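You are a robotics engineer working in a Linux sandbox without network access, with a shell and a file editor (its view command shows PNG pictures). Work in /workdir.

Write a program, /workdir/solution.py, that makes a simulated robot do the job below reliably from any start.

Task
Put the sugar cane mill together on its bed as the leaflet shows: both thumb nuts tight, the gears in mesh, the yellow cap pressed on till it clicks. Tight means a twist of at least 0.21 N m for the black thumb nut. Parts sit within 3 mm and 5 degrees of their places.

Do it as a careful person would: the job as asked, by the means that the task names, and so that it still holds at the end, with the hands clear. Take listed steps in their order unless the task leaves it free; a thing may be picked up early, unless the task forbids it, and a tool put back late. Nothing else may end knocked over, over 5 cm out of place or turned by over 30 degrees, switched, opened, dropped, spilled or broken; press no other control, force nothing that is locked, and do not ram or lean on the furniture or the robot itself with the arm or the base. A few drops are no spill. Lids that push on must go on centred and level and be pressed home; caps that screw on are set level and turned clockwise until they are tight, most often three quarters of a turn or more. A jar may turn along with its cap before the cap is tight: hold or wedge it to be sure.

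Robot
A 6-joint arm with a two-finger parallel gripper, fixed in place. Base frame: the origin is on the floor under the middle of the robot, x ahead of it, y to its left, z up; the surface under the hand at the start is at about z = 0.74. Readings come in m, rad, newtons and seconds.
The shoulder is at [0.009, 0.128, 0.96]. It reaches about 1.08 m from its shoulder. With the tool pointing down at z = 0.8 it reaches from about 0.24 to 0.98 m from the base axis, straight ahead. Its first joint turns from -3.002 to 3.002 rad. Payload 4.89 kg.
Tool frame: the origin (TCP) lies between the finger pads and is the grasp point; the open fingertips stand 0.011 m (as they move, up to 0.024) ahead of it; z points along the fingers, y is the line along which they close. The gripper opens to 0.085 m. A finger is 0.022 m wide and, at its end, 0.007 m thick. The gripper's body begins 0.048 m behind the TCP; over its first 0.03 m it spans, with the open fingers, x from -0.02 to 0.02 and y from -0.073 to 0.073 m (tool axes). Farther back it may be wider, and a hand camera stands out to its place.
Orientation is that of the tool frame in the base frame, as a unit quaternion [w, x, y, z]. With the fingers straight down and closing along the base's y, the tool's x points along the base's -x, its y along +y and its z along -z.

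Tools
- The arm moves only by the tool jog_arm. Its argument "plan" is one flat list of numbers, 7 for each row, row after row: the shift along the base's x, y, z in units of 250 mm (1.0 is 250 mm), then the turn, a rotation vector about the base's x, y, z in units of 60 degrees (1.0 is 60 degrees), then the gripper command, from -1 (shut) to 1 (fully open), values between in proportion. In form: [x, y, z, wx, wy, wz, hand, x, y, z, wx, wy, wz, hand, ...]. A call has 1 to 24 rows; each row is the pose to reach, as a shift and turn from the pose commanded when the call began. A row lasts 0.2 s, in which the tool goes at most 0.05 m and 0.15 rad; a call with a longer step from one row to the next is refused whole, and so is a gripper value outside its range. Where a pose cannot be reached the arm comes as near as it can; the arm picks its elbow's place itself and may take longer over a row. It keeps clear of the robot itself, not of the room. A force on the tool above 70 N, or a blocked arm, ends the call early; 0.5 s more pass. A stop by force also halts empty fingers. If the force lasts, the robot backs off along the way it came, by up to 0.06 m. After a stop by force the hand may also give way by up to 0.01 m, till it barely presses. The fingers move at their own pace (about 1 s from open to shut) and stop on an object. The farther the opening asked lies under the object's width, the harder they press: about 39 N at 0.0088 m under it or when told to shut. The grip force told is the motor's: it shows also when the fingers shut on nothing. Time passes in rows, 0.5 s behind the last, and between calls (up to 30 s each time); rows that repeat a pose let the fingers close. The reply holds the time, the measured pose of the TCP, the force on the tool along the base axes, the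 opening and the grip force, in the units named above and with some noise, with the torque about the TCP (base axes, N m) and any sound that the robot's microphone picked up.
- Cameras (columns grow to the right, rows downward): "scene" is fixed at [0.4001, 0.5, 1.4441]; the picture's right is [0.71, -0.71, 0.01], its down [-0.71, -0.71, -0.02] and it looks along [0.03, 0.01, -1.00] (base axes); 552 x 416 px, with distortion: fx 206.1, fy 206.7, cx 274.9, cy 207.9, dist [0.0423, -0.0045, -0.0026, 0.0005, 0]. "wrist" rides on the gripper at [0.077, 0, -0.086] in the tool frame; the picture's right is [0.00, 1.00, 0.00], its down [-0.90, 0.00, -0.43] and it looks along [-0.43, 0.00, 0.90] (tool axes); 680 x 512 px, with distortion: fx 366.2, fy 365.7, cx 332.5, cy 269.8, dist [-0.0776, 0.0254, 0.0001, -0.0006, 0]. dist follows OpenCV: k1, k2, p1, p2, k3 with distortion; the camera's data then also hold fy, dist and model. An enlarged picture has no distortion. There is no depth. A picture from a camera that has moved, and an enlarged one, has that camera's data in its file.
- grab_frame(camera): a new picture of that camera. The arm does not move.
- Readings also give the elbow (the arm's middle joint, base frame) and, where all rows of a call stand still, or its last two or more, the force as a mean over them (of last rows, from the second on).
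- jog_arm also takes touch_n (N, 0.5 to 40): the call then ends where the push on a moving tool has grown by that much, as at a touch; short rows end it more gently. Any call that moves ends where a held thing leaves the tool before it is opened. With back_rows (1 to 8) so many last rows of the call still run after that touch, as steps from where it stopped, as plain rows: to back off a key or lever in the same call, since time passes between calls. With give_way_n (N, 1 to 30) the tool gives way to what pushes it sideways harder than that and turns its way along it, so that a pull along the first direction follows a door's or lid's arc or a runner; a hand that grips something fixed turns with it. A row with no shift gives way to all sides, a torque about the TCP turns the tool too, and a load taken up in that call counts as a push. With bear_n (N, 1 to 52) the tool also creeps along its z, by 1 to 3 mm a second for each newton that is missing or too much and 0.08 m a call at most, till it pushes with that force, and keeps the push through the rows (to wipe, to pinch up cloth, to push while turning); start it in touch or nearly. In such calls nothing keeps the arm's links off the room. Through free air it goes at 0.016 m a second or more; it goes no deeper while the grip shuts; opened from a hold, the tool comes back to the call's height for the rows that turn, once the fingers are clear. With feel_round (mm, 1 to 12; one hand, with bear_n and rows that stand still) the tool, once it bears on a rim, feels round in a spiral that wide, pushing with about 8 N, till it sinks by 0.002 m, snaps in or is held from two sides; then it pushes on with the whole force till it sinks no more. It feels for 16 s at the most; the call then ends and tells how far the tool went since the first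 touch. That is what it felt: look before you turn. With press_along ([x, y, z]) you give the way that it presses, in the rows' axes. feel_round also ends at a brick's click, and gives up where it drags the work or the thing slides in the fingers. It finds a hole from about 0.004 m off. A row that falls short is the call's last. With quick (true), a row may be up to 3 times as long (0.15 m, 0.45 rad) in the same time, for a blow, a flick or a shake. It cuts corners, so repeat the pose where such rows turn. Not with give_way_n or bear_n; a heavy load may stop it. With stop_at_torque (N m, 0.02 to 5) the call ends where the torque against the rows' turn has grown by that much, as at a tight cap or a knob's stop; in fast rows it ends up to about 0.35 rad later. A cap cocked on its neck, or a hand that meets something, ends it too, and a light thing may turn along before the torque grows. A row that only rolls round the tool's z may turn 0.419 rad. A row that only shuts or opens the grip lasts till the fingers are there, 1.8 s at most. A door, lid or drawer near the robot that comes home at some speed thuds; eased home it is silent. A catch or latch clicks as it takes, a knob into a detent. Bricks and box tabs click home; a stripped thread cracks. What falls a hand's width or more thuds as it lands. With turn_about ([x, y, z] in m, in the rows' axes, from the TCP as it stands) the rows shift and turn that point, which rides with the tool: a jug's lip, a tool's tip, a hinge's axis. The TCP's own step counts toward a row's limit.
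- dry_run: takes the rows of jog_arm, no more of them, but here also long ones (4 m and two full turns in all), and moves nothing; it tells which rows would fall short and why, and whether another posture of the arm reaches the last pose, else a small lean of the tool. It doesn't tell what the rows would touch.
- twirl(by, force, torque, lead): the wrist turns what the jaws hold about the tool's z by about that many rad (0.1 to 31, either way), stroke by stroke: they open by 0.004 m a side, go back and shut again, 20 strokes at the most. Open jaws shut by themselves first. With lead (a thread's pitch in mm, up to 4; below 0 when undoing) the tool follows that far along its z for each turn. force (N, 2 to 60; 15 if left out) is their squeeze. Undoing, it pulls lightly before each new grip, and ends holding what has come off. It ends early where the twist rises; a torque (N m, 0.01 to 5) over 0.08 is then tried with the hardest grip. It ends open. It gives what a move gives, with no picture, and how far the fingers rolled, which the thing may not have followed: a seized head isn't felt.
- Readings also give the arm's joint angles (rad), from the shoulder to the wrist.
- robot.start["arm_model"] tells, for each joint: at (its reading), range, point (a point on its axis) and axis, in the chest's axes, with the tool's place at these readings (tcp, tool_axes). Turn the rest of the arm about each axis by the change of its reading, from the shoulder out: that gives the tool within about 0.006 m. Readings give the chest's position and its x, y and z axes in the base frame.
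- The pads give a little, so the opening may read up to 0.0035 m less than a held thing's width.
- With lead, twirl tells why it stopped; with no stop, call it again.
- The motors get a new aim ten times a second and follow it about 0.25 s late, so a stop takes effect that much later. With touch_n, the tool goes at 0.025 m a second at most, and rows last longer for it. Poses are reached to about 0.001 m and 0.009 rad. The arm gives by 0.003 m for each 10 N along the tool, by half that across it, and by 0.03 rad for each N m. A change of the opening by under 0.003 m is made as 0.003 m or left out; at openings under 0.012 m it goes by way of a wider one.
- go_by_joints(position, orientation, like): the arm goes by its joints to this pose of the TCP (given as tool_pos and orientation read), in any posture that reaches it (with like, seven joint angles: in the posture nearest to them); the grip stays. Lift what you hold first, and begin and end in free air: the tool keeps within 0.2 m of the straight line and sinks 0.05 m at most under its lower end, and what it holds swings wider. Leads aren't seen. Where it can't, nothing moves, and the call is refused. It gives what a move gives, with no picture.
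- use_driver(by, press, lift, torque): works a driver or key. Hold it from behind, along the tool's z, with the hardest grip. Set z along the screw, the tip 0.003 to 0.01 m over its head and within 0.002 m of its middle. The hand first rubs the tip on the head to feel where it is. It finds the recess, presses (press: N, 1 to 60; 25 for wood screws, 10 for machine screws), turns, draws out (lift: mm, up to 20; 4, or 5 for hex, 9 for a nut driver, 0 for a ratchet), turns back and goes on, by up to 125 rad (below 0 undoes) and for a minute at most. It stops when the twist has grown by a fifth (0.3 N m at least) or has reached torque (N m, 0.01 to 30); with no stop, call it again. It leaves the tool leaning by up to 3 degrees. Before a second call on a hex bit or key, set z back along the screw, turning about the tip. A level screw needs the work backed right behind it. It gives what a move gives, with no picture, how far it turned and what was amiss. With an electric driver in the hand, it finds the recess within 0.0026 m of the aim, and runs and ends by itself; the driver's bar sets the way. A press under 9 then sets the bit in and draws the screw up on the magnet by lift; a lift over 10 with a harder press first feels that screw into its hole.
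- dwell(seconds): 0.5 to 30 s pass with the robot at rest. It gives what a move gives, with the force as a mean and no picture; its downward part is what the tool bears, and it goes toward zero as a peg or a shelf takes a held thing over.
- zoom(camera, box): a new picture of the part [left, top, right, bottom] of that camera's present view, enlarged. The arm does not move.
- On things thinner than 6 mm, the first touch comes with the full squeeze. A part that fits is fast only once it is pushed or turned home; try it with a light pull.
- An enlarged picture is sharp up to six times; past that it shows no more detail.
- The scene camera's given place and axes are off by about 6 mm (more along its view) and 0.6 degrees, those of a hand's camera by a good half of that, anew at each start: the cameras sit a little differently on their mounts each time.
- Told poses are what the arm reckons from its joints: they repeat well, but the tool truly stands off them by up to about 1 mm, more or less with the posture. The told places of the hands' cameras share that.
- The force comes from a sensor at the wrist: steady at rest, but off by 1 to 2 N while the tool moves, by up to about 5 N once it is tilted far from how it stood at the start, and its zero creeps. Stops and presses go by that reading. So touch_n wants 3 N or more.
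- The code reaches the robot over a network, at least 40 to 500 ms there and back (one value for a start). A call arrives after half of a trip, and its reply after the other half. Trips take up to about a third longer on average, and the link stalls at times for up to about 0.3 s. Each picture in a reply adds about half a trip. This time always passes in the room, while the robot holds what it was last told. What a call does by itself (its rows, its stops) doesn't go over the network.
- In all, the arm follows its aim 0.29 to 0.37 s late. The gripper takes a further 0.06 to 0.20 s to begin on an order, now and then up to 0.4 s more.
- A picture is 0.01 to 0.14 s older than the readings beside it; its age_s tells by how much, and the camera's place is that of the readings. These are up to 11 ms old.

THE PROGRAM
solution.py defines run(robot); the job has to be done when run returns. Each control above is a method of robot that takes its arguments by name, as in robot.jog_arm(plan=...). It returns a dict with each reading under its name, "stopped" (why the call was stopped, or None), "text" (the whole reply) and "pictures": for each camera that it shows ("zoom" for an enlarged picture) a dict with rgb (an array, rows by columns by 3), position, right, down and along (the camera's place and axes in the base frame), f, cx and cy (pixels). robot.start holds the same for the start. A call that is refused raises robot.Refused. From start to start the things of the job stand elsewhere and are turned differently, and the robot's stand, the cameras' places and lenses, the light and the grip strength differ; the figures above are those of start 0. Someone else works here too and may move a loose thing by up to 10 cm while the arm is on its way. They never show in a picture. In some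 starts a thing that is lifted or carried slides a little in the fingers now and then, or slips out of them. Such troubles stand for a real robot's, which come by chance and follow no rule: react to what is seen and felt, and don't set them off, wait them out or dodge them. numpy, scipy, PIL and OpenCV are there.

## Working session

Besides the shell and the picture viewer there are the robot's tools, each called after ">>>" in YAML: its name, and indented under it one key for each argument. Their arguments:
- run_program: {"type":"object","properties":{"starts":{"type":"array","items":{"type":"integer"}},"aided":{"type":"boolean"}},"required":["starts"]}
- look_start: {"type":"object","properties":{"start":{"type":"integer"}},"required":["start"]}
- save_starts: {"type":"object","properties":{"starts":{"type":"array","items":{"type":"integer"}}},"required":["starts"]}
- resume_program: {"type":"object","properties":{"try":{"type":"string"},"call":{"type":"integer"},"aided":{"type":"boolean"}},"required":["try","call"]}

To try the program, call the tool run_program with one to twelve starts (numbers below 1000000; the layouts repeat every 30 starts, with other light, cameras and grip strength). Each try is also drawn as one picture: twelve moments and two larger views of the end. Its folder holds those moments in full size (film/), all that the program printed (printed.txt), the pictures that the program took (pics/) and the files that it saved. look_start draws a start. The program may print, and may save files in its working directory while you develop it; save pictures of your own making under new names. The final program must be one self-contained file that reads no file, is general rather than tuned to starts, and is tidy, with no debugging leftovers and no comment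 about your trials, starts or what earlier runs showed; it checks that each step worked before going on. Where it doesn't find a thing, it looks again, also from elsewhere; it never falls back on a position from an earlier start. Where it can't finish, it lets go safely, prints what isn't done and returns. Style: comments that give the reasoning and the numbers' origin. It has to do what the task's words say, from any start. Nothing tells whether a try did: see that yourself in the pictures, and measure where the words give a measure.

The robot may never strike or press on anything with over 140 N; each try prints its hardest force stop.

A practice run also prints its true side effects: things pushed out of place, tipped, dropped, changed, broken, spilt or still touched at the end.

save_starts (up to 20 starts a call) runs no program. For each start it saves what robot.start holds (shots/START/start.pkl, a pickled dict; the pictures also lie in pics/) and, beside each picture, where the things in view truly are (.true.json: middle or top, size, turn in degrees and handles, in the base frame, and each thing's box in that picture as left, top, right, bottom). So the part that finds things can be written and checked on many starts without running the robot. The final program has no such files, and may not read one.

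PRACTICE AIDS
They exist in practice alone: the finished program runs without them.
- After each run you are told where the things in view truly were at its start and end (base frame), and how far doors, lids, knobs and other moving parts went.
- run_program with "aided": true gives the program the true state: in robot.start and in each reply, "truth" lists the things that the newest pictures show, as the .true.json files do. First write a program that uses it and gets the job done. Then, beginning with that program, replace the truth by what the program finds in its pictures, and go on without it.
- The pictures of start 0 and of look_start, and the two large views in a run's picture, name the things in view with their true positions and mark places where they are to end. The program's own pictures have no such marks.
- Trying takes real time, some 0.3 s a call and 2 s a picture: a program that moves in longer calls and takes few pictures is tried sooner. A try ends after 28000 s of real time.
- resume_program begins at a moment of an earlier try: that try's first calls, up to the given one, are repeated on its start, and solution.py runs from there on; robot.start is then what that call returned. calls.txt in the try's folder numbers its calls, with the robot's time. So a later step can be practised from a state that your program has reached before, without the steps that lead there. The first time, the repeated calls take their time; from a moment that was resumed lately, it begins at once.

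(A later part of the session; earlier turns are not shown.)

```bash
cd /workdir; ls runs | tail -20; ls runs/029_start28 | head; sed -n 290,325p runs/029_start28/calls.txt | cut -c1-400; cat runs/029_start28/printed.txt | cut -c1-200
```

```text
021_start48
022_start33
022_start43
022_start45
022_start49
023_start20
023_start21
023_start22
023_start23
026_start20
026_start24
026_start25
026_start26
028_start22
028_start24
028_start26
029_start24
029_start27
029_start28
029_start29
calls.txt
film
film.png
pics
printed.txt
solution.py
290 755.6 s jog_arm
291 761.3 s jog_arm
292 767.0 s jog_arm
293 768.7 s jog_arm
294 771.1 s jog_arm
295 773.5 s jog_arm
296 773.8 s zoom
297 777.6 s jog_arm
298 778.0 s zoom
299 778.6 s zoom
300 780.7 s jog_arm
301 784.7 s jog_arm
302 785.0 s zoom
303 787.7 s jog_arm
304 789.8 s jog_arm
305 790.2 s zoom
306 790.8 s zoom
307 793.0 s jog_arm
308 795.5 s jog_arm
309 795.8 s zoom
310 797.4 s jog_arm
311 799.8 s jog_arm
312 801.5 s jog_arm
313 809.0 s jog_arm
314 814.5 s jog_arm
315 814.9 s zoom
316 816.9 s jog_arm
317 818.2 s jog_arm
318 823.6 s jog_arm
319 825.3 s jog_arm
320 831.0 s jog_arm
321 832.5 s jog_arm
322 837.1 s jog_arm
323 839.1 s jog_arm
324 840.7 s jog_arm
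325 846.5 s jog_arm
strainer: fitted
bush: fitted
bush: fitted
bush: fitted
king roller: fitted
side roller: fitted
side roller: a move ended early: stopped in row 10: the held thing left the tool; the commanded pose is now the measured one
side roller: fitted
pillar: fitted
pillar: fitted
top plate: the top plate is no longer where it was
top plate: it would not go down to its seat
top plate: a move ended early: stopped in row 6: the held thing left the tool; the commanded pose is now the measured one
top plate: fitted
thumb nut: fitted
thumb nut: fitted
gear: fitted
gear: fitted
gear: fitted
crank: it is no longer where it was
crank: fitted
cap: fitted
The mill is together: nuts tight, cap clicked on.
```

```bash
cd /workdir; cat src/40_arm.py; cat src/80_look.py
```

```text
# ---------------------------------------------------------------------------- the arm

ROW_SHIFT, ROW_TURN, MOST_ROWS = 0.048, 0.14, 24     # just inside what jog_arm allows
NEAREST = 0.46                                       # a tool nearer to the first joint folds the arm far back
JOINTS = [0, 1, 3, 4, 5, 6]                          # the third of the seven readings is a dummy


class Arm:
    """Moves, grips and pictures, with the latest readings."""

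    def __init__(self, robot):
        self.robot = robot
        self.model = {key: np.array(value) for key, value in robot.start["arm_model"].items()}
        self.chest = frame(np.array(robot.start["chest axes"]).T, robot.start["chest position"])
        self.foot = carry(self.chest, self.model["point"][0])
        self.mount, self.mount_error = MOUNT, np.eye(4)     # where the camera is told to sit, and how far it is off
        self.heard = ""
        # The TCP's readings are off the camera's told places by a steady fraction of a millimetre.
        # The camera's have more digits, so the readings are brought into line with them.
        self.bias = np.zeros(3)
        self.pairs = []         # for each picture, the TCP's reading and the camera's told place
        self.read(robot.start)
        self.grip = 2 * min(self.opening / FULL_OPENING, 1.0) - 1
        self.frame_size = np.array(robot.start["pictures"]["wrist"]["rgb"].shape[1::-1])
        self.lens = robot.start["pictures"]["wrist"]

    def read(self, reply):
        w, x, y, z = reply["orientation"]
        self.reading = frame(Rotation.from_quat([x, y, z, w]).as_matrix(), reply["tool_pos"])
        self.pose = shift(*self.bias) @ self.reading
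        self.joints = np.array(reply["joint angles"])[JOINTS]
        self.opening = reply["gripper_width"]
        self.squeeze = reply["gripper_force"]
        self.heard += str(reply.get("heard") or "")
        return reply

    def forward(self, joints):
        """The tool's pose at these joint angles, and each joint's axis and a point on it."""
        pose, axes, points = self.chest, [], []
        for k, angle in zip(JOINTS, joints):
            point, axis = self.model["point"][k], self.model["axis"][k]
            axes.append(pose[:3, :3] @ axis)
            points.append(carry(pose, point))
            pose = pose @ shift(*point) @ turn(*axis * (angle - self.model["at"][k])) @ shift(*-point)
        return pose @ frame(self.model["tool_axes"].T, self.model["tcp"]), np.array(axes), np.array(points)

    @staticmethod
    def ease(joints):
        """How far a posture is from an awkward one; below zero if it is awkward.

        The robot's mast and body are in the way of an arm that is turned far to the right, leant back or
        folded under. The other limits are the stretched elbow, the wrist's singular line and the roll's stops.
        """
        base, shoulder, elbow, _, wrist, roll = joints
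        return min(base + 1.78, shoulder + 0.25, 2.6 - elbow, 3.25 - shoulder - elbow,
                   elbow - 0.3, 1.17 - abs(wrist - np.pi / 2), 2.85 - abs(roll))

    def solve(self, target, slack=0.0):
        """Joint angles for a pose in the start's elbow-up posture, or None if it is more awkward than `slack`."""
        joints = self.model["at"][JOINTS].astype(float)
        home = self.forward(joints)[0]
        joints[0] += wrap(heading(target[:3, 3] - self.foot) - heading(home[:3, 3] - self.foot))
        joints[5] += wrap(joints[0] - self.model["at"][0] - heading(target[:3, 1]) + heading(home[:3, 1]))
        for _ in range(25):
            pose, axes, points = self.forward(joints)
            error = np.r_[target[:3, 3] - pose[:3, 3], turn_between(pose, target)]
            if np.abs(error).max() < 1e-4:
                break
            slopes = np.c_[np.cross(axes, pose[:3, 3] - points), axes].T
            step = np.linalg.solve(slopes.T @ slopes + 1e-5 * np.eye(6), slopes.T @ error)
            joints += step / max(1.0, np.abs(step).max() / 0.5)
        else:
            return None
        joints[5] = wrap(joints[5])
        return joints if self.ease(joints) > -slack else None

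    def jog(self, steps, **options):
        """Run rows, each a shift and a rotation vector from where the tool is aimed now."""
        rows = np.c_[np.array(steps) / np.repeat([0.25, 60 * DEG], 3), np.full(len(steps), self.grip)]
        return self.read(self.robot.jog_arm(plan=rows.ravel().tolist(), **options))

    def outwards(self, pose):
        """The level vector from the arm's first joint to a pose."""
        return (pose[:3, 3] - self.foot) * (1, 1, 0)

    def way_to(self, start, end, speed):
        """Poses 0.2 s apart on the way to `end`: straight, but not across the arm's own foot."""
        joints, final = self.solve(start), self.solve(end)
        joints = self.joints if joints is None else joints
        # Roll the way round that the wrist's stops allow.
        roll = None if final is None else (final[5] - joints[5]) - (final[0] - joints[0])
        least = min(NEAREST, *(np.linalg.norm(self.outwards(pose)) for pose in (start, end)))

        def at(share):
            pose = between(start, end, share, roll)
            out = self.outwards(pose)
            return shift(*out * max(0.0, least / np.linalg.norm(out) - 1)) @ pose

        rough = [at(share) for share in np.linspace(0, 1, 11)]
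        rows = max(max(apart(a, b) / min(0.2 * speed, ROW_SHIFT), np.linalg.norm(turn_between(a, b)) / ROW_TURN)
                   for a, b in zip(rough, rough[1:]))
        # Eased rows peak at 1.5 times their mean length.
        share = np.linspace(0, 1, int(1.5 * 10 * rows) + 2)
        return [at(s) for s in share ** 2 * (3 - 2 * share)]

    def follow(self, poses, **options):
        """Run through poses, the first of which is where the tool is; the reason for an early end, if any."""
        for k in range(0, len(poses) - 1, MOST_ROWS):
            base = poses[k]
            reply = self.jog([np.r_[pose[:3, 3] - base[:3, 3], turn_between(base, pose)]
                              for pose in poses[k + 1:k + 1 + MOST_ROWS]], **options)
            if reply["stopped"] or "out of reach" in reply["text"]:
                return reply["stopped"] or "out of reach"
        return None

    def move(self, *targets, speed=0.2):
        """Go straight from pose to pose through free air."""
        poses = [self.pose]
        for target in targets:
            poses += self.way_to(poses[-1], target, speed)[1:]
        ended = self.follow(poses + poses[-1:])
        if ended:
            raise Setback(f"a move ended early: {ended}")

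    def feel(self, way, step=1 * MM, force=3.0):
        """Go by the vector `way` in short rows until something is touched; whether it was."""
        count = int(np.ceil(np.linalg.norm(way) / step))
        ended = self.follow([shift(*way * k / count) @ self.pose for k in range(count + 1)], touch_n=force)
        if ended and "force on the tool changed" not in ended:
            raise Setback(f"a move ended early: {ended}")
        return bool(ended)

    def set_opening(self, opening):
        self.grip = float(np.clip(2 * opening / FULL_OPENING - 1, -1, 1))
        self.jog(np.zeros((2, 6)))

    def picture(self, point=None, span=None):
        """An enlarged hand camera picture `span` wide round a point, or the whole view."""
        box = np.r_[0, 0, self.frame_size]
        if point is not None:
            seen = carry(inverse(self.pose @ self.mount @ self.mount_error), point)
            middle = seen[:2] / seen[2] * self.lens["f"] + (self.lens["cx"], self.lens["cy"])
            half = self.frame_size / 2 * np.clip(span / seen[2] * self.lens["f"] / self.frame_size[0], 1 / 6, 1)
            middle = np.clip(middle, half, self.frame_size - half)
            box = np.r_[middle - half, middle + half]
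        reply = self.robot.zoom(camera="wrist", box=[int(round(edge)) for edge in box])
        view = View(reply["pictures"]["zoom"], self.mount_error, self.opening, self.mount)
        self.pairs.append((self.reading, view.told[:3, 3]))
        self.bias = self.bias + 0.3 * (view.tool[:3, 3] - self.reading[:3, 3] - self.bias)
        self.pose = view.tool
        return view

    def find_mount(self):
        """Work out where this robot's camera is told to sit, from pictures taken with the hand turned all ways.

        A mount that differs from the usual one turns with the hand, while the readings' bias does not.
        """
        slopes = np.vstack([np.c_[np.eye(3), reading[:3, :3]] for reading, _ in self.pairs])
        misses = np.concatenate([told - (reading @ MOUNT)[:3, 3] for reading, told in self.pairs])
        # Against readings that are good to 0.2 mm, the bias is some 0.5 mm and a mount may differ by 3 mm.
        prior = np.diag(np.repeat([0.2 / 0.5, 0.2 / 3], 3) ** 2)
        self.bias, change = np.linalg.solve(slopes.T @ slopes + prior, slopes.T @ misses).reshape(2, 3)
        self.mount = shift(*change) @ MOUNT

# ---------------------------------------------------------------------------- looking round

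# Changes to a wanted view, the smallest first: their cost, turn, pitch and the factor on its distance.
VIEW_CHANGES = sorted((abs(yaw) + 3 * abs(pitch) + 4 * (factor - 1), yaw, pitch, factor) for yaw, pitch, factor
                      in itertools.product(np.arange(-5, 6) * 0.5, np.arange(-5, 4) * 0.15, (1, 1.25)))
ALL_ROUND = (2.1, 0, -2.1)


def aimed(point, distance, yaw, pitch):
    """The tool's pose that puts a point in the middle of the camera's view, at this distance."""
    axes = hand_down(yaw, pitch)
    camera = axes @ MOUNT
    return shift(*(point - camera[:3, 3] - distance * camera[:3, 2])) @ axes


class Lookout:
    """Takes the hand about the table, and keeps the scene up to date with what its camera sees."""

    def __init__(self, arm):
        self.arm, self.scene = arm, None
        self.bearings = itertools.cycle((0.8, -0.8, 1.6, -1.6, 0.0))
        self.bearing = 0.0          # of the next looks, from straight outwards; it changes after a setback
        self.surveys = 0

    def room(self, slack=0.0):
        return Room(self.arm, self.scene.things(), self.scene.level, slack)

    def travel(self, end, hold=None):
        """Go to a pose over whatever is in the way; with a part, by the route where a slip does least harm."""
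        # An arm that stands awkwardly has to be let out through postures that are as bad.
        room = self.room(slack=max(0.0, 0.05 - self.arm.ease(self.arm.joints)))
        hand = hand_shape(round(self.arm.opening, 3)), np.eye(4)
        for margin in (0.012, 0.006) if hold else (0.03, 0.01):
            if hold:
                route = Chart(self.scene, room).route(end, [hand, (hold.part.shape, hold.pose)], margin)
            else:
                route = room.route([end], [hand], margin)
            if route:
                return self.arm.move(*route[1:])
        raise Setback("no clear way was found")

    def look(self, point, distance, span, yaw=0.0, pitch=0.0, part=None):
        """A picture of a point, from as near to the view asked for as leaves `part` in sight and the hand room."""
        room, least, best = self.room(), np.inf, None
        for cost, more_yaw, more_pitch, factor in VIEW_CHANGES:
            pose = aimed(point, distance * factor, heading(point) + yaw + more_yaw, pitch + more_pitch)
            if cost < least and room.gap(hand_shape(FULL_OPENING), pose, 0.03) == 0.03 and room.reaches(pose):
                if part:
                    points, eye = part.skin[::20], (pose @ MOUNT)[:3, 3]
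                    cost += 5 * np.any([thing.hides(points, eye, 0) for thing in self.scene.things(part)], 0).mean()
                if cost < least:
                    least, best = cost, pose
        if best is None:
            raise Setback("no place to look from was found")
        if np.abs(best - self.arm.pose).max() > 0.01:
            self.travel(best)
        if self.arm.opening < FULL_OPENING - 3 * MM:
            self.arm.set_opening(FULL_OPENING)
        return self.arm.picture(point, span)

    def bed_guesses(self):
        """Places to look for the bed: green areas in the scene camera's picture, then all round the robot."""
        picture = self.arm.robot.grab_frame(camera="scene")["pictures"]["scene"]
        yield from (pose[:3, 3] for pose in green_patches(View(picture), TABLE_NOMINAL + FLOOR_HEIGHT))
        for angle in heading(self.arm.pose[:3, 3]) + np.array([0, 0.6, 1.2, -0.6, -1.2]):
            yield np.array([0.68 * np.cos(angle), 0.68 * np.sin(angle), TABLE_NOMINAL + FLOOR_HEIGHT])

    def find_bed(self):
        """The bed's pose to a few millimetres. The hand keeps above anything that could stand on the table."""
        for point in self.bed_guesses():
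            poses = (aimed(point, 0.45, heading(point), pitch) for pitch in (0.1, 0, -0.2, 0.3))
            pose = next((pose for pose in poses if self.arm.solve(pose) is not None), None)
            if pose is not None:
                self.arm.move(pose)
                view = self.arm.picture(point, 0.6)
                for patch in green_patches(view, point[2]):
                    # The spout faces the robot, and the middle hole lies 17.5 mm behind the tray's middle.
                    guess = patch @ turn(z=np.pi * (patch[:3, 1] @ point < 0)) @ shift(y=17.5 * MM)
                    score, bed = search([view], BED, [guess @ turn(z=yaw * DEG) for yaw in range(-8, 9)],
                                        offsets_within(0.03, 2 * MM))
                    if score > 0.4:
                        return bed
        raise Setback("the bed was not seen")

    def set_up(self):
        """Find the bed, calibrate the camera on it and find the parts."""
        arm = self.arm
        arm.mount_error = np.eye(4)
        self.scene = Scene(self.find_bed())
        bed = self.scene.bed.pose
        middle = carry(bed, (0, -0.015, 0))
        back = heading(bed[:3, 1]) - heading(middle) + 0.2 * self.bearing
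        views = [self.look(middle, 0.3, 0.25, back + yaw) for yaw in (0, 1.5, 2.6, -2.6, -1.5)]
        views.append(self.look(middle, 0.36, 0.25, back, -0.4))
        arm.find_mount()
        arm.mount_error, bed = calibrate(views, arm.picture(carry(arm.pose, (0.011, 0, -0.005)), 0.125), bed)
        self.scene = Scene(bed)
        self.take_stock()

    def survey(self):
        """Overlapping pictures of the whole table, aimed differently each time."""
        bed, views, odd = self.scene.bed.pose, [], self.surveys % 2
        xs = (-0.52, -0.28, 0, 0.28, 0.52) if odd else (-0.45, -0.15, 0.15, 0.45)
        for x, y in [(x, -0.13 - 0.04 * odd) for x in xs] + [(x, 0.12) for x in xs[::-1]]:
            point = carry(bed, (x, y, -FLOOR_HEIGHT))
            yaw = heading(bed[:3, 1]) - 0.6 * x - heading(point) + 0.3 * odd + 0.3 * self.bearing
            views.append(self.look(point, 0.46, 0.62, yaw, 0.3 if odd else 0.15))
        self.surveys += 1
        self.scene.find_backdrop(views)
        self.scene.mistaken.clear()
        return views

    def take_stock(self, near=None):
        """Look for the missing parts: round the point where one was lost, if any, then twice all over the table."""
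        scene = self.scene
        for sweep in (1, 2) if near is None else (0, 1, 2):
            if sweep == 0:
                near = near * (1, 1, 0) + scene.level * UP
                views = [self.look(near, 0.38, 0.5, self.bearing + yaw, 0.15) for yaw in ALL_ROUND]
                # What fell may have knocked something else.
                for part in scene.moved(views):
                    self.check(part)
            else:
                views = self.survey()
            # A false sighting may have stood in the way of a true one, so each refusal earns another search.
            for _ in range(3):
                fallen = near is not None or sweep == 2
                scene.find_parts(views, fallen)
                if all([self.check(part, fallen) for part in scene.doubtful[:]]):
                    break
            if not any(map(scene.missing, KINDS)):
                return

    def check(self, part, fallen=False):
        """Measure a loose part from near by; if it is not there, forget it."""
        def view(yaw):
            return self.look(part.middle, 0.28, 0.07 + 2.4 * part.shape.size, self.bearing + yaw, part=part)

        scene = self.scene
        # One view cannot tell which way up a fallen part is, nor how high it is propped.
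        if fallen or not upright(part.pose):
            there = scene.study(part, [view(yaw) for yaw in ALL_ROUND])
        else:
            there = any(scene.confirm(part, [view(yaw)], 0.012) for yaw in (0, 1.4))
        if not there:
            scene.forget(part)
        elif part in scene.doubtful:
            scene.doubtful.remove(part)
        return there

    def inspect(self, part):
        """Measure a part and what stands round it, any of which may have been moved; whether it is there."""
        scene = self.scene
        for other in scene.moved([self.look(part.middle, 0.28, 0.36, self.bearing, part=part)], part) + [part]:
            if other in scene.loose and not self.check(other):
                self.take_stock(other.middle)
        if part in scene.loose and part.kind in SQUARES and upright(part.pose):
            shape, step = SQUARES[part.kind]
            view = self.arm.picture(carry(part.pose, shape.middle), 0.05)
            poses = [part.pose @ turn(z=yaw) for yaw in np.arange(0, 89 * DEG, step)]
            score, pose = search([view], shape, poses, offsets_within(0.8 * MM, 0.4 * MM), blur=2.5)
            DEBUG("square", 0, score, inverse(part.pose) @ pose)
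            part.pose = frame(pose[:3, :3], part.pose[:3, 3])
        return part in scene.loose

    def on_place(self, place, view):
        """The part that a picture shows on a place or above it on its shaft, or None."""
        kind, things = place.kind, self.scene.things()
        yaws = {KING: (0, 22, 45, 67), SIDE: (0, 22, 45, 67), GEAR: range(-15, 15, 3), CRANK: range(-12, 13)}
        # The plate may hang on a roller's neck at one end and be down at the other.
        tilts = range(-4, 5) if kind is PLATE else (0,)
        poses = [place.pose @ turn(y=tilt * DEG, z=yaw * DEG) for yaw in yaws.get(kind, (0,)) for tilt in tilts]
        offsets = offsets_within(0.5 * MM, 0.5 * MM) + spaced(-1 * MM, place.mouth, 0.5 * MM)[:, None, None] * UP
        pose = search([view], kind.shape, poses, offsets.reshape(-1, 3), things, blur=2.5)[1]
        spread = [0.3 * MM, 0.3 * MM, 1 * MM, 0.003, 0.003 * len(tilts), 0.03 if kind.period else 1e-4]
        pose = fit([view], kind.shape, pose, spread, pose @ shift(*kind.shape.middle), things, (3, 2, 1))
        score = search([view], kind.shape, [pose], things=things)[0]
        DEBUG("on_place " + kind.name, 0, score, inverse(place.pose) @ pose)
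        return kind.at(pose) if score > LIKELY else None
```

```bash
cd /workdir; ls runs/029_start28/pics | grep png | awk -F_ '$1>=325 && $1<=375' | tr '\n' ' '; ls runs/029_start28/film; cat dev/t_frompics.py; cat runs/029_start28/pics/360_*.json | head -50
```

```text
325_zoom.png 331_zoom.png 340_zoom.png 343_zoom.png 344_zoom.png 347_zoom.png 350_zoom.png 351_zoom.png 354_zoom.png 360_zoom.png 00_0s.png
01_49s.png
02_111s.png
03_183s.png
04_292s.png
05_409s.png
06_700s.png
07_939s.png
08_1164s.png
09_1516s.png
10_1825s.png
11_2160s.png
from util import *
import json,time,lib
def pic(run,n):
    d=json.load(open(f'/workdir/runs/{run}/pics/{n:03d}_zoom.json')); d['rgb']=cv2.imread(f'/workdir/runs/{run}/pics/{n:03d}_zoom.png')[...,::-1].copy(); return d
def nums(run): return sorted(int(f.split('/')[-1][:-9]) for f in glob.glob(f'/workdir/runs/{run}/pics/*_zoom.png'))
def setup(run,bed):
    N=nums(run); V=[View(pic(run,n),np.eye(4),FULL_OPENING) for n in N[1:8]]
    M,B=calibrate(V[:6],V[6],bed); sc=Scene(B); S=[View(pic(run,n),M,FULL_OPENING) for n in N[8:16]]
    sc.find_backdrop(S); sc.find_parts(S); return M,sc
if __name__=='__main__':
    run='023_start20'; print(nums(run))
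    M,sc=setup(run,shift(.332,-.615,.774)@turn(z=-135*DEG)); print(six(M),six(sc.bed.pose),six(inverse(sc.bed.pose)@sc.leaflet.pose))
    for p in sc.loose: print(p.kind.name,p.middle*1e3)
    pickle.dump((M,sc.bed.pose,sc.leaflet.pose,sc.white,[(KINDS.index(p.kind),p.pose) for p in sc.loose]),open('/tmp/s20.pkl','wb'))
{"position": [0.4891, -0.4567, 1.0236], "right": [-0.7129, 0.7012, -0.0018], "down": [0.6317, 0.6433, 0.4326], "along": [0.3045, 0.3073, -0.9016], "f": 344.5, "cx": 331.7, "cy": 270.4, "age_s": 0.106}
```

```bash
cd /workdir; cat src/90_job.py
```

```text
# ---------------------------------------------------------------------------- the job

MOST_GOES = 10                            # at one step, counting those that only move a part out or aside
THREAD_PITCH = 1.25 * MM                  # of the studs, which are M8
NUT_TORQUE = 0.3                          # N m: well over the 0.21 asked, far under what strips M8
FREE_ABOVE = {NUT: 7.5 * MM, CAP: 1 * MM}               # where a part meets its thread or its catch
# Every edge that a part can catch on is 9 mm or more above its seat. Nearer than this it is past
# them all and its own weight takes it home, while a picture tells its height to 4 mm only.
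PAST_CATCHES = 5.5 * MM
SWAY = {GEAR: 12 * DEG, CRANK: 8 * DEG, PLATE: 1 * DEG}     # turns that find a square, a tooth gap or the studs


class Hold:
    """A part in the fingers; `pose` is its pose in the tool's axes."""

    def __init__(self, arm, plan):
        self.arm, self.part, self.grasp = arm, plan.part, plan.grasp
        # The pads centre the part and square it up; the rest of the hand's small miss remains.
        miss = six_of(inverse(arm.pose) @ self.part.pose @ self.grasp.tool)
        self.pose = twist(miss * (1, 0, 1, 0, 1, 0)) @ inverse(self.grasp.tool)

    @property
    def thing(self):
        return self.part.kind.at(self.arm.pose @ self.pose)

    def height(self, goal):
        return self.thing.pose[2, 3] - goal[2, 3]

    def follow_slide(self):
        """Look at the part and allow for how it has slid or tilted between the pads; whether it was seen."""
        arm, shape = self.arm, self.part.shape
        views = [arm.picture(self.thing.middle, 0.03 + 3 * shape.size)]
        pose, pads, axes = self.thing.pose, arm.pose @ shift(z=self.grasp.tip - 8 * MM), arm.pose[:3, :3].T
        spread = [1 * MM, 0.3 * MM, 1 * MM, 0.005, 0.02, 0.04 if self.part.kind is GEAR else 0.003]
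        # Depth and tilt show poorly, so the simpler explanations get a head start: no change, then a plain slide.
        options = [(search(views, shape, [pose], offsets_within(0.7 * MM, 0.35 * MM) @ axes)[0] + 0.08, pose)]
        for tilt, doubt in ((0, 0.02), (16 * DEG, 0.08)):
            poses = [pads @ turn(y=angle) @ inverse(pads) @ pose for angle in spaced(-tilt, tilt, 2 * DEG)]
            slid = search(views, shape, poses, offsets_within(0.01, 0.5 * MM)[:, (0, 2, 1)] @ axes, blur=2.5)[1]
            slid = fit(views, shape, slid, spread, pads, widths=(3, 2, 1))
            options.append((search(views, shape, [slid])[0] - doubt, slid))
        score, pose = max(options, key=first)
        DEBUG("in hand " + str([round(float(s), 2) for s, _ in options]), 0, score, inverse(arm.pose) @ pose @ inverse(self.pose))
        if score > LIKELY:
            self.pose = inverse(arm.pose) @ pose
        return score > LIKELY


class Job:
    """Carries out the leaflet's steps in their order, going at each again until it is seen to be done."""

    def __init__(self, robot):
        self.robot, self.arm = robot, Arm(robot)
        self.lookout = Lookout(self.arm)
        self.places, self.hold = [], None
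        self.lost_at = None         # where a part left the fingers
        self.missed_at = None       # where the look from just above last failed to show a part

    @property
    def scene(self):
        return self.lookout.scene

    def persist(self, name, go):
        """Repeat `go` until it reports success, looking from another side after each setback."""
        for _ in range(MOST_GOES):
            try:
                self.clear_hand()
                if go():
                    self.lookout.bearing = 0.0
                    return
            except (Setback, self.robot.Refused) as setback:
                print(f"{name}: {setback}")
                self.lookout.bearing = next(self.lookout.bearings)
        raise GiveUp(f"{name}: no success in {MOST_GOES} goes")

    def set_up(self):
        self.lookout.set_up()
        self.places = [Place(self.scene.bed.pose, *step) for step in STEPS]
        return True

    def assemble(self):
        self.persist("finding the mill", self.set_up)
        try:
            self.persist("clearing round the bed", self.clear_ground)
        except GiveUp as reason:
            print(f"{reason}; going on all the same")
        for place in self.places:
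            self.persist(place.kind.name, partial(self.go_at, place))
            print(f"{place.kind.name}: fitted")

    # -- one step

    def go_at(self, place):
        """One go at a step, or at moving a part so that the next go can take it; whether the step is done."""
        kind, part = place.kind, None
        # A part that slipped out close to its place may have dropped onto it.
        place.tried |= self.lost_at is not None and np.linalg.norm((self.lost_at - place.pose[:3, 3])[:2]) < 0.03
        if place.tried and self.scene.missing(kind):
            middle = carry(place.pose, kind.shape.middle)
            part = self.lookout.on_place(place, self.lookout.look(
                middle, 0.28, 0.07 + 2.4 * kind.shape.size, self.lookout.bearing, part=kind.at(place.pose)))
            if self.approve(place, part):
                return True
        if part:
            plan = self.in_place(place, fitting_grasps(kind), part.pose[2, 3] - place.pose[2, 3])
            self.grip(plan)
            self.hold = Hold(self.arm, plan)
        else:
            if place.tried and kind in (GEAR, CRANK):
                self.square_up(place)
            plan = self.plan_for(place)
            if plan is None:
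                return False
            self.take(plan)
            self.bring(place, plan.goal)
        if not self.lower(place, plan.goal):
            self.bring(place, plan.goal)
            if not self.lower(place, plan.goal):
                raise Setback("it would not go down to its seat")
        if kind is NUT:
            place.fastened = self.tighten(plan.goal)
        if kind is CAP:
            place.fastened = self.press_home()
        self.let_go(6 * MM, 0.03)
        self.arm.set_opening(FULL_OPENING)
        view = self.arm.picture(carry(place.pose, kind.shape.middle), 0.05 + 2.4 * kind.shape.size)
        if not self.approve(place, self.lookout.on_place(place, view)):
            raise Setback("it was not seen to be home" if place.fastened else "it is not fast")
        return True

    def approve(self, place, part):
        """Count a step as done if its part is fastened and was seen down on its seat."""
        place.done = bool(part and place.fastened and PAST_CATCHES >
                          apart(part.pose, place.pose) + lean(part.pose[:3, 2]) * part.shape.size)
        if place.done:
            self.scene.fitted.append(place.kind.at(frame(part.pose[:3, :3], place.pose[:3, 3])))
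            self.lost_at = None
        return place.done

    def plan_for(self, place):
        """The plan to fit a part that has just been looked at; None if something had to be moved first."""
        scene, kind = self.scene, place.kind
        lost_at, self.lost_at = self.lost_at, None
        if lost_at is not None or place.tried and scene.missing(kind):
            self.lookout.take_stock(place.pose[:3, 3] if lost_at is None else lost_at)
        elif not any(part.kind is kind for part in scene.loose):
            self.lookout.take_stock()
        parts = [part for part in scene.loose if part.kind is kind]
        if not parts:
            raise Setback("none was found")
        # Of like parts, the nearest that can be taken as it stands goes first and so makes room for the others.
        parts.sort(key=lambda part: apart(part.pose, place.pose))
        ready = (part for part in parts if len(parts) > 1 and Planner(self.arm, scene, part).fitting(place))
        part = next(ready, parts[0])
        if not self.lookout.inspect(part):
            raise Setback("it is no longer where it was")
        for least in (TIGHT, SCANT):
            plan = Planner(self.arm, scene, part, least).fitting(place)
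            if plan or self.make_way(part, least):
                return plan
        raise Setback("there is no room to take it")

    def make_way(self, part, least):
        """Stand a part up at a bare spot, or else move a neighbour away, or else draw it out; whether any was done."""
        gaps = {other: part.distance(other.skin).min() for other in self.scene.loose if other is not part}
        neighbours = [other for other in gaps if other.kind.holds and gaps[other] < 0.05]
        for other in [part, *sorted(neighbours, key=gaps.get)]:
            plan = Planner(self.arm, self.scene, other, least).staging()
            if plan:
                self.take(plan)
                if plan.grasp.lifts:
                    self.put_down(plan.goal)
                else:
                    self.scene.loose.append(self.let_go(7 * MM))
                return True
        way = Planner(self.arm, self.scene, part, least).drawing_out()
        if way:
            self.draw_out(part, *way)
        return way is not None

    def draw_out(self, part, tool, slide):
        """Press on a part with the shut fingertips, which grip it better than the table does, and slide it along."""
        arm = self.arm
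        arm.set_opening(0)
        self.lookout.travel(raised(tool, 0.01))
        if not arm.feel(-UP * 0.02):
            raise Setback(f"the {part.kind.name} is no longer where it was")
        way = arm.way_to(arm.pose, shift(*slide) @ arm.pose, 0.02)
        arm.follow(way[:1] * 4 + way, bear_n=6, press_along=[0, 0, -1])
        arm.move(raised(arm.pose, 0.03), speed=0.05)
        part.pose = shift(*slide) @ part.pose

    def clear_ground(self):
        """While the bed is bare, move a part that the growing mill would hem in; whether there was none left."""
        scene = self.scene
        for part in scene.loose[:]:
            if part.kind.holds and scene.bed.distance(part.skin).min() < 0.06:
                step = max(k for k, place in enumerate(self.places) if place.kind is part.kind)
                later = Scene(scene.bed.pose)
                later.leaflet, later.fitted = scene.leaflet, [place.kind.at(place.pose) for place in self.places[:step]]
                if Planner(self.arm, later, part).fitting(self.places[step]) is None and (
                        not self.lookout.inspect(part) or self.make_way(part, TIGHT) or self.make_way(part, SCANT)):
                    return False
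        return True

    def in_place(self, place, grasps, height=0.0):
        """Hover over a place, ready to pinch what stands `height` above its seat; the plan for that."""
        for grasp in grasps:
            goal = place.turned_for(self.lookout.room(), grasp)
            if goal is not None:
                plan = Plan(place.kind.at(raised(goal, height)), grasp)
                plan.goal = goal
                self.arm.set_opening(plan.opening)
                self.lookout.travel(raised(goal, max(place.mouth, height + grasp.back) + 5 * MM) @ grasp.tool)
                return plan
        raise Setback("there is no room for the hand at its place")

    def square_up(self, place):
        """Pinch the square shaft that a gear or the crank goes on, which turns it the right way."""
        plan = self.in_place(place, [Grasp(place.kind, (0, 0, 3), 8.4, hand_down(k * np.pi / 2)) for k in range(4)])
        self.grip(plan)
        self.arm.set_opening(plan.opening)
        self.arm.move(raised(self.arm.pose, place.mouth + 0.02), speed=0.1)

    # -- taking and letting go

    def take(self, plan):
        """Look at a loose part once more from just above it, grip it, and slide it free if need be."""
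        arm, part, grasp = self.arm, plan.part, plan.grasp
        arm.set_opening(plan.opening)
        self.lookout.travel(part.pose @ grasp.tool @ shift(z=-grasp.back))
        seen = self.scene.confirm(part, [arm.picture(part.middle, 0.05 + 2.4 * part.shape.size)])
        # If a better view has found it at the same place since it was missed, this view is just a poor one.
        if not seen and (self.missed_at is None or apart(self.missed_at, part.pose) > 3 * MM):
            self.missed_at = part.pose
            raise Setback(f"the {part.kind.name} is no longer where it was")
        self.missed_at = None
        arm.move(part.pose @ grasp.tool @ shift(z=5 * MM - grasp.back), speed=0.05)
        self.grip(plan)
        self.scene.loose.remove(part)
        self.hold = Hold(arm, plan)
        # A part under the bed rubs on it with some 10 N.
        if plan.slide.any() and arm.feel(plan.slide + 0.5 * MM * UP, 3 * MM, 22):
            self.scene.failed.append(arm.pose)
            self.scene.loose.append(self.let_go(7 * MM))
            raise Setback(f"the {part.kind.name} would not slide free")

    def grip(self, plan):
        """Feel the way in from the hover and close; without the part's width between the pads, back out."""
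        arm, width = self.arm, plan.grasp.width
        hover, tool = arm.pose, plan.part.pose @ plan.grasp.tool
        if arm.feel(tool[:3, 3] - hover[:3, 3], 3 * MM, 5) and apart(arm.pose, tool) > 2.5 * MM:
            trouble = "the fingers met something on their way in"
        else:
            # From 8.8 mm under a thing's width on, the fingers give their full squeeze.
            arm.set_opening(width - 0.01)
            if self.grips(width):
                return
            trouble = f"the fingers closed to {arm.opening / MM:.0f} mm instead of {width / MM:.0f}"
            arm.set_opening(plan.opening)
        self.scene.failed.append(tool)
        arm.move(hover, speed=0.05)
        raise Setback(trouble)

    def grips(self, width):
        """Whether something of this width is held; the pads give by up to 3.5 mm."""
        return -3.5 * MM < self.arm.opening - width < 1.3 * MM and self.arm.squeeze > 5

    def let_go(self, wider, further=0.0):
        """Open a little and draw back along the fingers; the part as it was left."""
        part, grasp, self.hold = self.hold.thing, self.hold.grasp, None
        self.arm.set_opening(grasp.width + wider)
        self.arm.move(self.arm.pose @ shift(z=-grasp.back - further), speed=0.08)
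        return part

    def carry_over(self, goal, height):
        """Bring the held part to just over `height` above a pose, allowing for how it has slid on the way."""
        arm, hold = self.arm, self.hold
        self.lookout.travel(raised(goal, height + 0.015) @ inverse(hold.pose), hold)
        if not self.grips(hold.grasp.width):
            raise Setback(f"the {hold.part.kind.name} left the fingers")
        # A part that is not seen may hang lower than is thought, so the rest of its way is left to touch.
        if hold.follow_slide():
            arm.move(raised(goal, height + 6 * MM) @ inverse(hold.pose), speed=0.05)
            # A second, short move takes up most of what the joints fell short by.
            arm.move(shift(*(raised(goal, height + 4 * MM) - hold.thing.pose)[:3, 3]) @ arm.pose)

    def put_down(self, goal):
        self.carry_over(goal, 0.0)
        self.arm.feel(-UP * (self.hold.height(goal) + 8 * MM))
        self.scene.loose.append(self.let_go(0.012))

    def clear_hand(self):
        """Put down at a bare spot what a setback has left in the fingers, or note where it was lost."""
        hold = self.hold
        if hold is None:
            return
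        # A part that will not come up is caught on its place, and is safe there.
        if not self.grips(hold.grasp.width) or self.arm.feel(UP * 0.01, 2 * MM, 10):
            self.lost_at = self.let_go(7 * MM, 0.02).middle
            return
        planner = Planner(self.arm, self.scene, hold.thing)
        goal = planner.parking(hold.grasp, inverse(hold.pose))
        if goal is None:
            raise Setback(f"there is nowhere to put the {hold.part.kind.name} down")
        self.put_down(goal)

    # -- fitting

    def bring(self, place, goal):
        self.carry_over(goal, place.mouth)
        place.tried = True
        if place.room_at(self.lookout.room(), goal @ inverse(self.hold.pose), self.hold.grasp) < 0:
            raise Setback("it has slid too far in the fingers")

    def lower(self, place, goal):
        """Feel the held part down, working it in wherever it catches; whether it got to its seat."""
        arm, hold, rest = self.arm, self.hold, FREE_ABOVE.get(place.kind, 0.0)
        # The plate can tip between the pads, so that its middle is only 5 mm up while one end is caught.
        near = 2.5 * MM if place.kind is PLATE else PAST_CATCHES

        def sinks(*forces):
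            for force in forces:
                arm.feel(-UP * (hold.height(goal) - rest + 2.5 * MM), 1.5 * MM, force)
                if hold.height(goal) < rest + 2 * MM:
                    break
            return hold.height(goal) < rest + near

        if sinks(3, 6):
            return True
        # The seats leave about 1 mm of play, so a hole that was missed is felt for within 2 mm, then within 4.
        for reach in (2, 2, 4):
            if place.kind in SWAY:
                yaws = SWAY[place.kind] * np.sin(np.linspace(0, 2 * np.pi, MOST_ROWS + 1))
                arm.follow([about(hold.thing.pose[:3, 3], yaw * UP) @ arm.pose for yaw in yaws], bear_n=4)
                if sinks(4):
                    return True
            arm.jog(np.zeros((5, 6)), bear_n=8, feel_round=reach)
            if not self.grips(hold.grasp.width):
                raise Setback("it left the fingers")
            if sinks(4, 6):
                return True
        return hold.height(goal) < rest + PAST_CATCHES

    def tighten(self, goal):
        """Run the nut down; whether the twist rose to the torque."""
        for _ in range(5):
            # The hand follows the thread, but not on past the seat: a nut that does not run would take it to the plate.
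            turns = (self.hold.height(goal) + 2 * MM) / THREAD_PITCH
            if turns < 0.2:
                break
            reply = self.robot.twirl(by=min(31, 2 * np.pi * turns), lead=THREAD_PITCH / MM, torque=NUT_TORQUE)
            if self.arm.read(reply)["stopped"]:
                return "rose to the torque" in reply["stopped"]
        return False

    def press_home(self):
        """Press the cap on, harder each time, until it is heard to click; whether it was."""
        self.arm.heard = ""
        # The arm gives 1 mm for each 3 N, which the way down allows for.
        for force in (12, 18, 26):
            self.arm.feel(-UP * (2 + force / 3) * MM, 0.5 * MM, force)
            if "snap" in self.arm.heard or "click" in self.arm.heard:
                return True
        return False

    def leave(self):
        """Empty the hand, if need be onto whatever is under it, and take it well above the mill."""
        for empty in (self.clear_hand, self.set_down_here):
            try:
                empty()
                # The mill stands 0.2 m high.
                if self.arm.pose[2, 3] < TABLE_NOMINAL + 0.28:
                    self.arm.move(raised(self.arm.pose, 0.08))
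                return
            except (Setback, self.robot.Refused) as setback:
                print(f"leaving: {setback}")

    def set_down_here(self):
        if self.hold:
            self.arm.feel(-UP * (self.hold.thing.skin[:, 2].min() - self.scene.level + 5 * MM), 3 * MM)
            self.let_go(7 * MM)


def run(robot):
    job = Job(robot)
    try:
        job.assemble()
    except GiveUp as reason:
        print(f"Giving up. {reason}")
    job.leave()
    undone = [kind.name for kind, *_ in STEPS[sum(place.done for place in job.places):]]
    print("Not fitted: " + ", ".join(undone) if undone else "The mill is together: nuts tight, cap clicked on.")
```

```bash
cd /workdir; cat src/*.py > dev/lib.py; cat dev/util.py | head -40; cat src/60_scene.py; grep -n "LEAFLET" src/*.py
```

```text
import sys,pickle,glob; sys.path.insert(0,'/workdir/dev')
from lib import *
from mont import mont
np.set_printoptions(precision=2,suppress=True,linewidth=200)
def load(run,pics=True):
    if not str(run).startswith('/'): run=glob.glob(f'/workdir/runs/{int(run):03d}_*')[0]
    out=[]; f=open(run+'/rec.pkl','rb')
    while True:
        try: n,kw,d=pickle.load(f)
        except EOFError: return out
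        if pics and d.get('pictures'):
            for v in d['pictures'].values(): v['rgb']=cv2.imdecode(v['rgb'],1)
        out.append((n,kw,d))
def overlay(view,items,k=1.5,gamma=0.8):
    im=cv2.resize((255*(view.rgb[...,::-1]/255.)**gamma).astype(np.uint8),None,fx=k,fy=k,interpolation=cv2.INTER_CUBIC)
    for it in items:
        E,pose=it[:2]; col=it[2] if len(it)>2 else (255,0,255)
        if isinstance(E,Shape): E=view.edges(E,pose)
        for u in view.pixels(carry(pose,E[:,:3])): cv2.circle(im,tuple(np.round(((u+.5)*k-.5)*16).astype(int).tolist()),14,col,-1,cv2.LINE_AA,4)
    return im
def views_of(run,mount=np.eye(4)):
    V=[];w=0.085
    for n,kw,d in load(run):
        w=d.get('gripper_width',w)
        if n=='zoom': v=View(d['pictures']['zoom'],mount,w); v.w=w; v.truth=d.get('truth'); V.append(v)
    return V
def survey_of(s):
    import os
    if os.path.exists(f'/workdir/runs/012_start{s}'):
        M,B,n=pickle.load(open(f'/workdir/runs/012_start{s}/cal.pkl','rb')); V=views_of(f'/workdir/runs/012_start{s}',M)
        return V[-n:],B,V
    M,B=pickle.load(open('/workdir/dev/cal7c.pkl','rb'))[s]
    V=views_of(f'/workdir/runs/007_start{s}',M)
    return V[-15:-7],B,V
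def cases(run,what):
    C=[c for c in pickle.load(open(f'/workdir/runs/{run}/cases.pkl','rb')) if c['what']==what]
    for c in C:
        c['view']=View({**c['meta'],'rgb':cv2.imread(c['pic'])[...,::-1].copy()},c['M'],c['opening']); c['kind']=KINDS[c['kind']]
        c['things']=[Thing(BED,p) if k=='bed' else Thing(LEAFLET,p) if k=='leaflet' else KINDS[k].at(p) for k,p in c['things']]
    return C
# ---------------------------------------------------------------------------- the work place

# Edge agreement: true parts reach 0.5 to 0.9 (fine teeth from afar 0.45), bare table stays under 0.35.
SURE, LIKELY, CHANCE = 0.62, 0.42, 0.35
PLAIN = (RACK, PLATE, GEAR)       # nothing else has their colour and size


class Scene:
    """What is known to stand on the table."""

    def __init__(self, bed):
        self.bed = Thing(BED, bed)
        self.level = bed[2, 3] - FLOOR_HEIGHT
        slab = Shape(plain_boxes=[np.r_[TABLE_XS, TABLE_YS, -0.02, -0.01] / MM])
        self.table = Thing(slab, raised(bed, -FLOOR_HEIGHT))
        self.leaflet = None
        self.loose, self.fitted = [], []
        self.doubtful = []          # found, but not yet seen from near by
        self.mistaken = []          # found, but not there when seen from near by
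        self.failed = []            # tool poses at which a grasp did not work
        self.white = np.ones(3, np.float32)

    def things(self, but=None):
        every = [self.bed, self.leaflet, *self.fitted, *self.loose]
        return [thing for thing in every if thing is not None and thing is not but]

    def grid(self, step, inset=0.0):
        """Places over the table but not under the leaflet, at height zero."""
        xs, ys = (spaced(low + inset, high - inset, step) for low, high in (TABLE_XS, TABLE_YS))
        places = carry(self.bed.pose, np.stack(np.meshgrid(xs, ys, -FLOOR_HEIGHT), -1).reshape(-1, 3))
        if self.leaflet:
            x, y, _ = carry(inverse(self.leaflet.pose), places).T
            places = places[(np.abs(x) > 0.215) | (y < 0)]
        return places * (1, 1, 0)

    def supports(self, fallen):
        """Places where parts may rest: on the table, and after a fall on top of the things there too."""
        tops = [thing.skin[thing.distance(thing.skin + 2 * MM * UP) > 1.9 * MM]
                for thing in self.things(self.leaflet) if fallen]
        return np.vstack([self.grid(4 * MM) + self.level * UP, *tops])

    def missing(self, kind):
        return kind.count - sum(part.kind is kind for part in self.loose + self.fitted)

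    def forget(self, part):
        self.loose.remove(part)
        if part in self.doubtful:
            self.doubtful.remove(part)
            self.mistaken.append(part)

    def find_backdrop(self, views):
        """Take the table's colour, and find the leaflet that stands behind the bed."""
        places = (self.grid(0.01, 0.01) + self.level * UP)[:, None]
        colours = np.vstack([sample(view.rgb, view.pixels(places))[view.inside(view.pixels(places))] for view in views])
        # Bare table is most of what is seen and lighter than nearly all the rest.
        self.white = np.median(colours[colours.sum(1) > np.percentile(colours.sum(1), 40)], axis=0).astype(np.float32)
        poses = [self.bed.pose @ shift(0, 0.2, -FLOOR_HEIGHT) @ turn(z=yaw) @ turn(x=LEAFLET_SLOPE)
                 for yaw in np.arange(-15, 16, 1.5) * DEG]
        score, pose = search(views, LEAFLET, poses, offsets_within(0.13, 4 * MM), [self.bed], blur=2.5)
        if score > 0.3:
            pose = fit(views, LEAFLET, pose, [4 * MM, 4 * MM, 1e-4, 1e-4, 1e-4, 0.03], shift(*pose[:3, 3]), [self.bed])
            self.leaflet = Thing(LEAFLET, pose)

    def find_parts(self, views, fallen=False):
        """Add the missing parts that these views show, the plainest sightings first."""
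        found = {}
        for threshold, kind in itertools.product((SURE, LIKELY, CHANCE), KINDS):
            # Each part that is added explains more of the pictures, so the search for the rest is renewed.
            key = kind, len(self.loose)
            if key not in found:
                found[key] = self.sightings(views, kind, fallen)
            self.accept(found[key], CHANCE if kind in PLAIN else threshold, fallen)

    def sightings(self, views, kind, fallen, near=None):
        """Agreements and poses at which a missing part of this kind may be: anywhere, or close by a point."""
        def possible(guess):
            """Whether any of a guess's turns (every tenth is tried) is free; colour alone may be 6 mm out."""
            poses = [pose for poses in guess[1] for pose in poses[len(poses) // 2 % 10::10]]
            return not all(self.clash(kind.at(pose), things + sure, 6 * MM) for pose in poses)

        found, sure, things = [], [], self.things()
        if not self.missing(kind):
            return found
        region, tries = self.supports(fallen), 3 if fallen else kind.count + 4
        if near is not None:
            region = region[np.linalg.norm((region - near)[:, :2], axis=1) < 0.02 + kind.shape.size]
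            tries = 3 if kind.shape.size > 0.035 else 1
        for cue in kind.cues if fallen else kind.cues[:1]:
            # The floor and the walls share the parts' colours. A pillar's top may be seen against them all the same.
            paint = Paint(views, cue.colours, self.white, things, None if cue is PILLAR.cues[0] else self.table)
            # Seen from afar, a fallen part's edges fit poorly, so its colour counts too. A lying pillar's always do.
            worth = 0.5 if fallen and near is None else 0.3 * (cue is PILLAR.cues[1])
            tilts = itertools.takewhile(lambda _: len(sure) < self.missing(kind), cue.tilts)
            guesses = (guess for tilt in tilts for guess in itertools.islice(
                filter(possible, candidates(paint, kind, cue, kind.resting(tilt), region)), tries))
            # Of a long part's many tilts, colour alone can rule out most.
            if len(cue.tilts) > 12:
                guesses = sorted(guesses, key=first)[-10:]
            for share, ends in guesses:
                score, pose = max((settle(views, kind, poses, things, 6 * MM) for poses in ends), key=first)
                part, guess = kind.at(pose), kind.at(ends[0][0])
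                DEBUG(kind.name, np.arccos(guess.pose[2, 2] * 0.99999), score, pose)
                # A fit that has drifted off its support has caught on something else, unless it is a propped part.
                drift = abs(part.skin[:, 2].min() - guess.skin[:, 2].min())
                if drift < 4 * MM or fallen and (drift < 8 * MM or score > SURE):
                    doubt = 0.03 * (not upright(guess.pose)) + self.sunk(part)
                    found.append((score + worth * (share - 0.55) - doubt, part))
                    # Unless parts have fallen, a sure sighting needs no second explanation.
                    if score > SURE and not fallen:
                        sure.append(part)
        return found

    def sunk(self, part):
        """What a supposed part's agreement is marked down by: 0.03 for each millimetre too far into the table."""
        return 0.03 * max(0.0, (self.level - part.skin[:, 2].min()) / MM - 1.5)

    def accept(self, sightings, threshold, fallen):
        """Take the best sightings that fit in with all else as parts; any but the plainest await a closer look."""
        for score, part in sorted(sightings, key=first, reverse=True):
            kind = part.kind
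            refuted = any(other.kind is kind and apart(other.pose, part.pose) < 6 * MM for other in self.mistaken)
            if score > threshold and self.missing(kind) and not refuted and not self.clash(part, self.things()):
                part.score = score
                self.loose.append(part)
                if score < 0.7 and kind not in PLAIN or fallen:
                    self.doubtful.append(part)

    def confirm(self, part, views, reach=4 * MM):
        """Refine a loose part's pose; whether it is there."""
        score, pose = settle(views, part.kind, [part.pose], self.things(part), reach)
        DEBUG("confirm " + part.kind.name, 0, score, inverse(part.pose) @ pose)
        there = score > (LIKELY if upright(part.pose) else CHANCE)
        if there:
            part.pose = pose
        return there

    def study(self, part, views):
        """Work out afresh how a part lies, from close views all round it; whether it is there."""
        self.loose.remove(part)
        things = self.things()
        score, pose = settle(views, part.kind, [part.pose], things, 6 * MM)
        options = [(score - 0.03 * (not upright(pose)) - self.sunk(part.kind.at(pose)), part.kind.at(pose)),
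                   *self.sightings(views, part.kind, True, part.middle)]
        self.loose.append(part)
        options = [(score, other.pose) for score, other in options if score > LIKELY and not self.clash(other, things)]
        DEBUG("confirm study " + str(sorted([(round(float(s), 2), round(np.arccos(p[2, 2] * .99999) / DEG)) for s, p in options])[::-1][:6]), 0, score, inverse(part.pose) @ pose)
        if options:
            part.pose = max(options, key=first)[1]
            # A pillar's ends are alike, and it is easiest to stand up by the one nearer to the robot.
            if part.kind is PILLAR and part.pose[:3, 2] @ (3 * UP - part.middle) < 0:
                part.pose = part.pose @ about(part.shape.middle, (np.pi, 0, 0))
        return bool(options)

    def moved(self, views, but=None):
        """The loose parts that these views should show and do not."""
        sights = {part: [view for view in views if self.in_full_view(part, view)] for part in self.loose}
        return [part for part, seen in sights.items() if part is not but and seen and not self.confirm(part, seen)]

    def in_full_view(self, part, view):
        """Whether most of a part's edges are in a picture, with nothing known in front of them."""
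        eye = view.pose[:3, 3]
        every = part.shape.edges(carry(inverse(part.pose), eye), 5 * view.pixel_size(part.middle))
        blockers = in_the_way(view, part.middle, part.shape.size, self.things(part))
        return len(view.edges(part.shape, part.pose, blockers)) > 0.75 * len(every)

    @staticmethod
    def clash(part, things, depth=3 * MM):
        """Whether a supposed part would reach into a thing by more than the pictures can be wrong."""
        centres = carry(part.pose, [cloud.mean(0) for cloud in part.shape.clouds])
        return any(min(thing.distance(part.skin).min(), part.distance(thing.skin).min()) < -depth
                   or thing.distance(centres).min() < 3 * MM - depth for thing in things
                   if np.linalg.norm(thing.middle - part.middle) < thing.shape.size + part.shape.size)


def DEBUG(*a):
    pass


src/20_models.py:25:LEAFLET_SLOPE = 62 * DEG
src/20_models.py:26:LEAFLET = Shape(plain_boxes=[(-210, 210, 0, 330, -4, 0)],
src/60_scene.py:57:        poses = [self.bed.pose @ shift(0, 0.2, -FLOOR_HEIGHT) @ turn(z=yaw) @ turn(x=LEAFLET_SLOPE)
src/60_scene.py:59:        score, pose = search(views, LEAFLET, poses, offsets_within(0.13, 4 * MM), [self.bed], blur=2.5)
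src/60_scene.py:61:            pose = fit(views, LEAFLET, pose, [4 * MM, 4 * MM, 1e-4, 1e-4, 1e-4, 0.03], shift(*pose[:3, 3]), [self.bed])
src/60_scene.py:62:            self.leaflet = Thing(LEAFLET, pose)
```

```bash
cd /workdir; cat dev/mont* | head -30; python - <<'E'
import cv2,numpy as np
ims=[cv2.imread(f'runs/029_start28/pics/{n:03d}_zoom.png') for n in (340,343,344,347,350,351,354,360)]
ims=[cv2.resize(i,(510,384)) for i in ims]
cv2.imwrite('/tmp/m.png',np.vstack([np.hstack(ims[:4]),np.hstack(ims[4:])]))
E
```

```text
import sys, cv2, numpy as np
def mont(files, out, cols=2, scale=1.0, crop=None):
    ims=[cv2.imread(f) if isinstance(f,str) else f for f in files]
    if crop: ims=[i[crop[1]:crop[3],crop[0]:crop[2]] for i in ims]
    ims=[cv2.resize(i,None,fx=scale,fy=scale,interpolation=cv2.INTER_CUBIC if scale>1 else cv2.INTER_AREA) for i in ims]
    h=max(i.shape[0] for i in ims); w=max(i.shape[1] for i in ims)
    rows=(len(ims)+cols-1)//cols
    M=np.zeros((rows*h,cols*w,3),np.uint8)
    for k,i in enumerate(ims):
        M[(k//cols)*h:(k//cols)*h+i.shape[0],(k%cols)*w:(k%cols)*w+i.shape[1]]=i
    cv2.imwrite(out,M)
if __name__=='__main__':
    mont(sys.argv[4:],sys.argv[1],int(sys.argv[2]),float(sys.argv[3]))
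```

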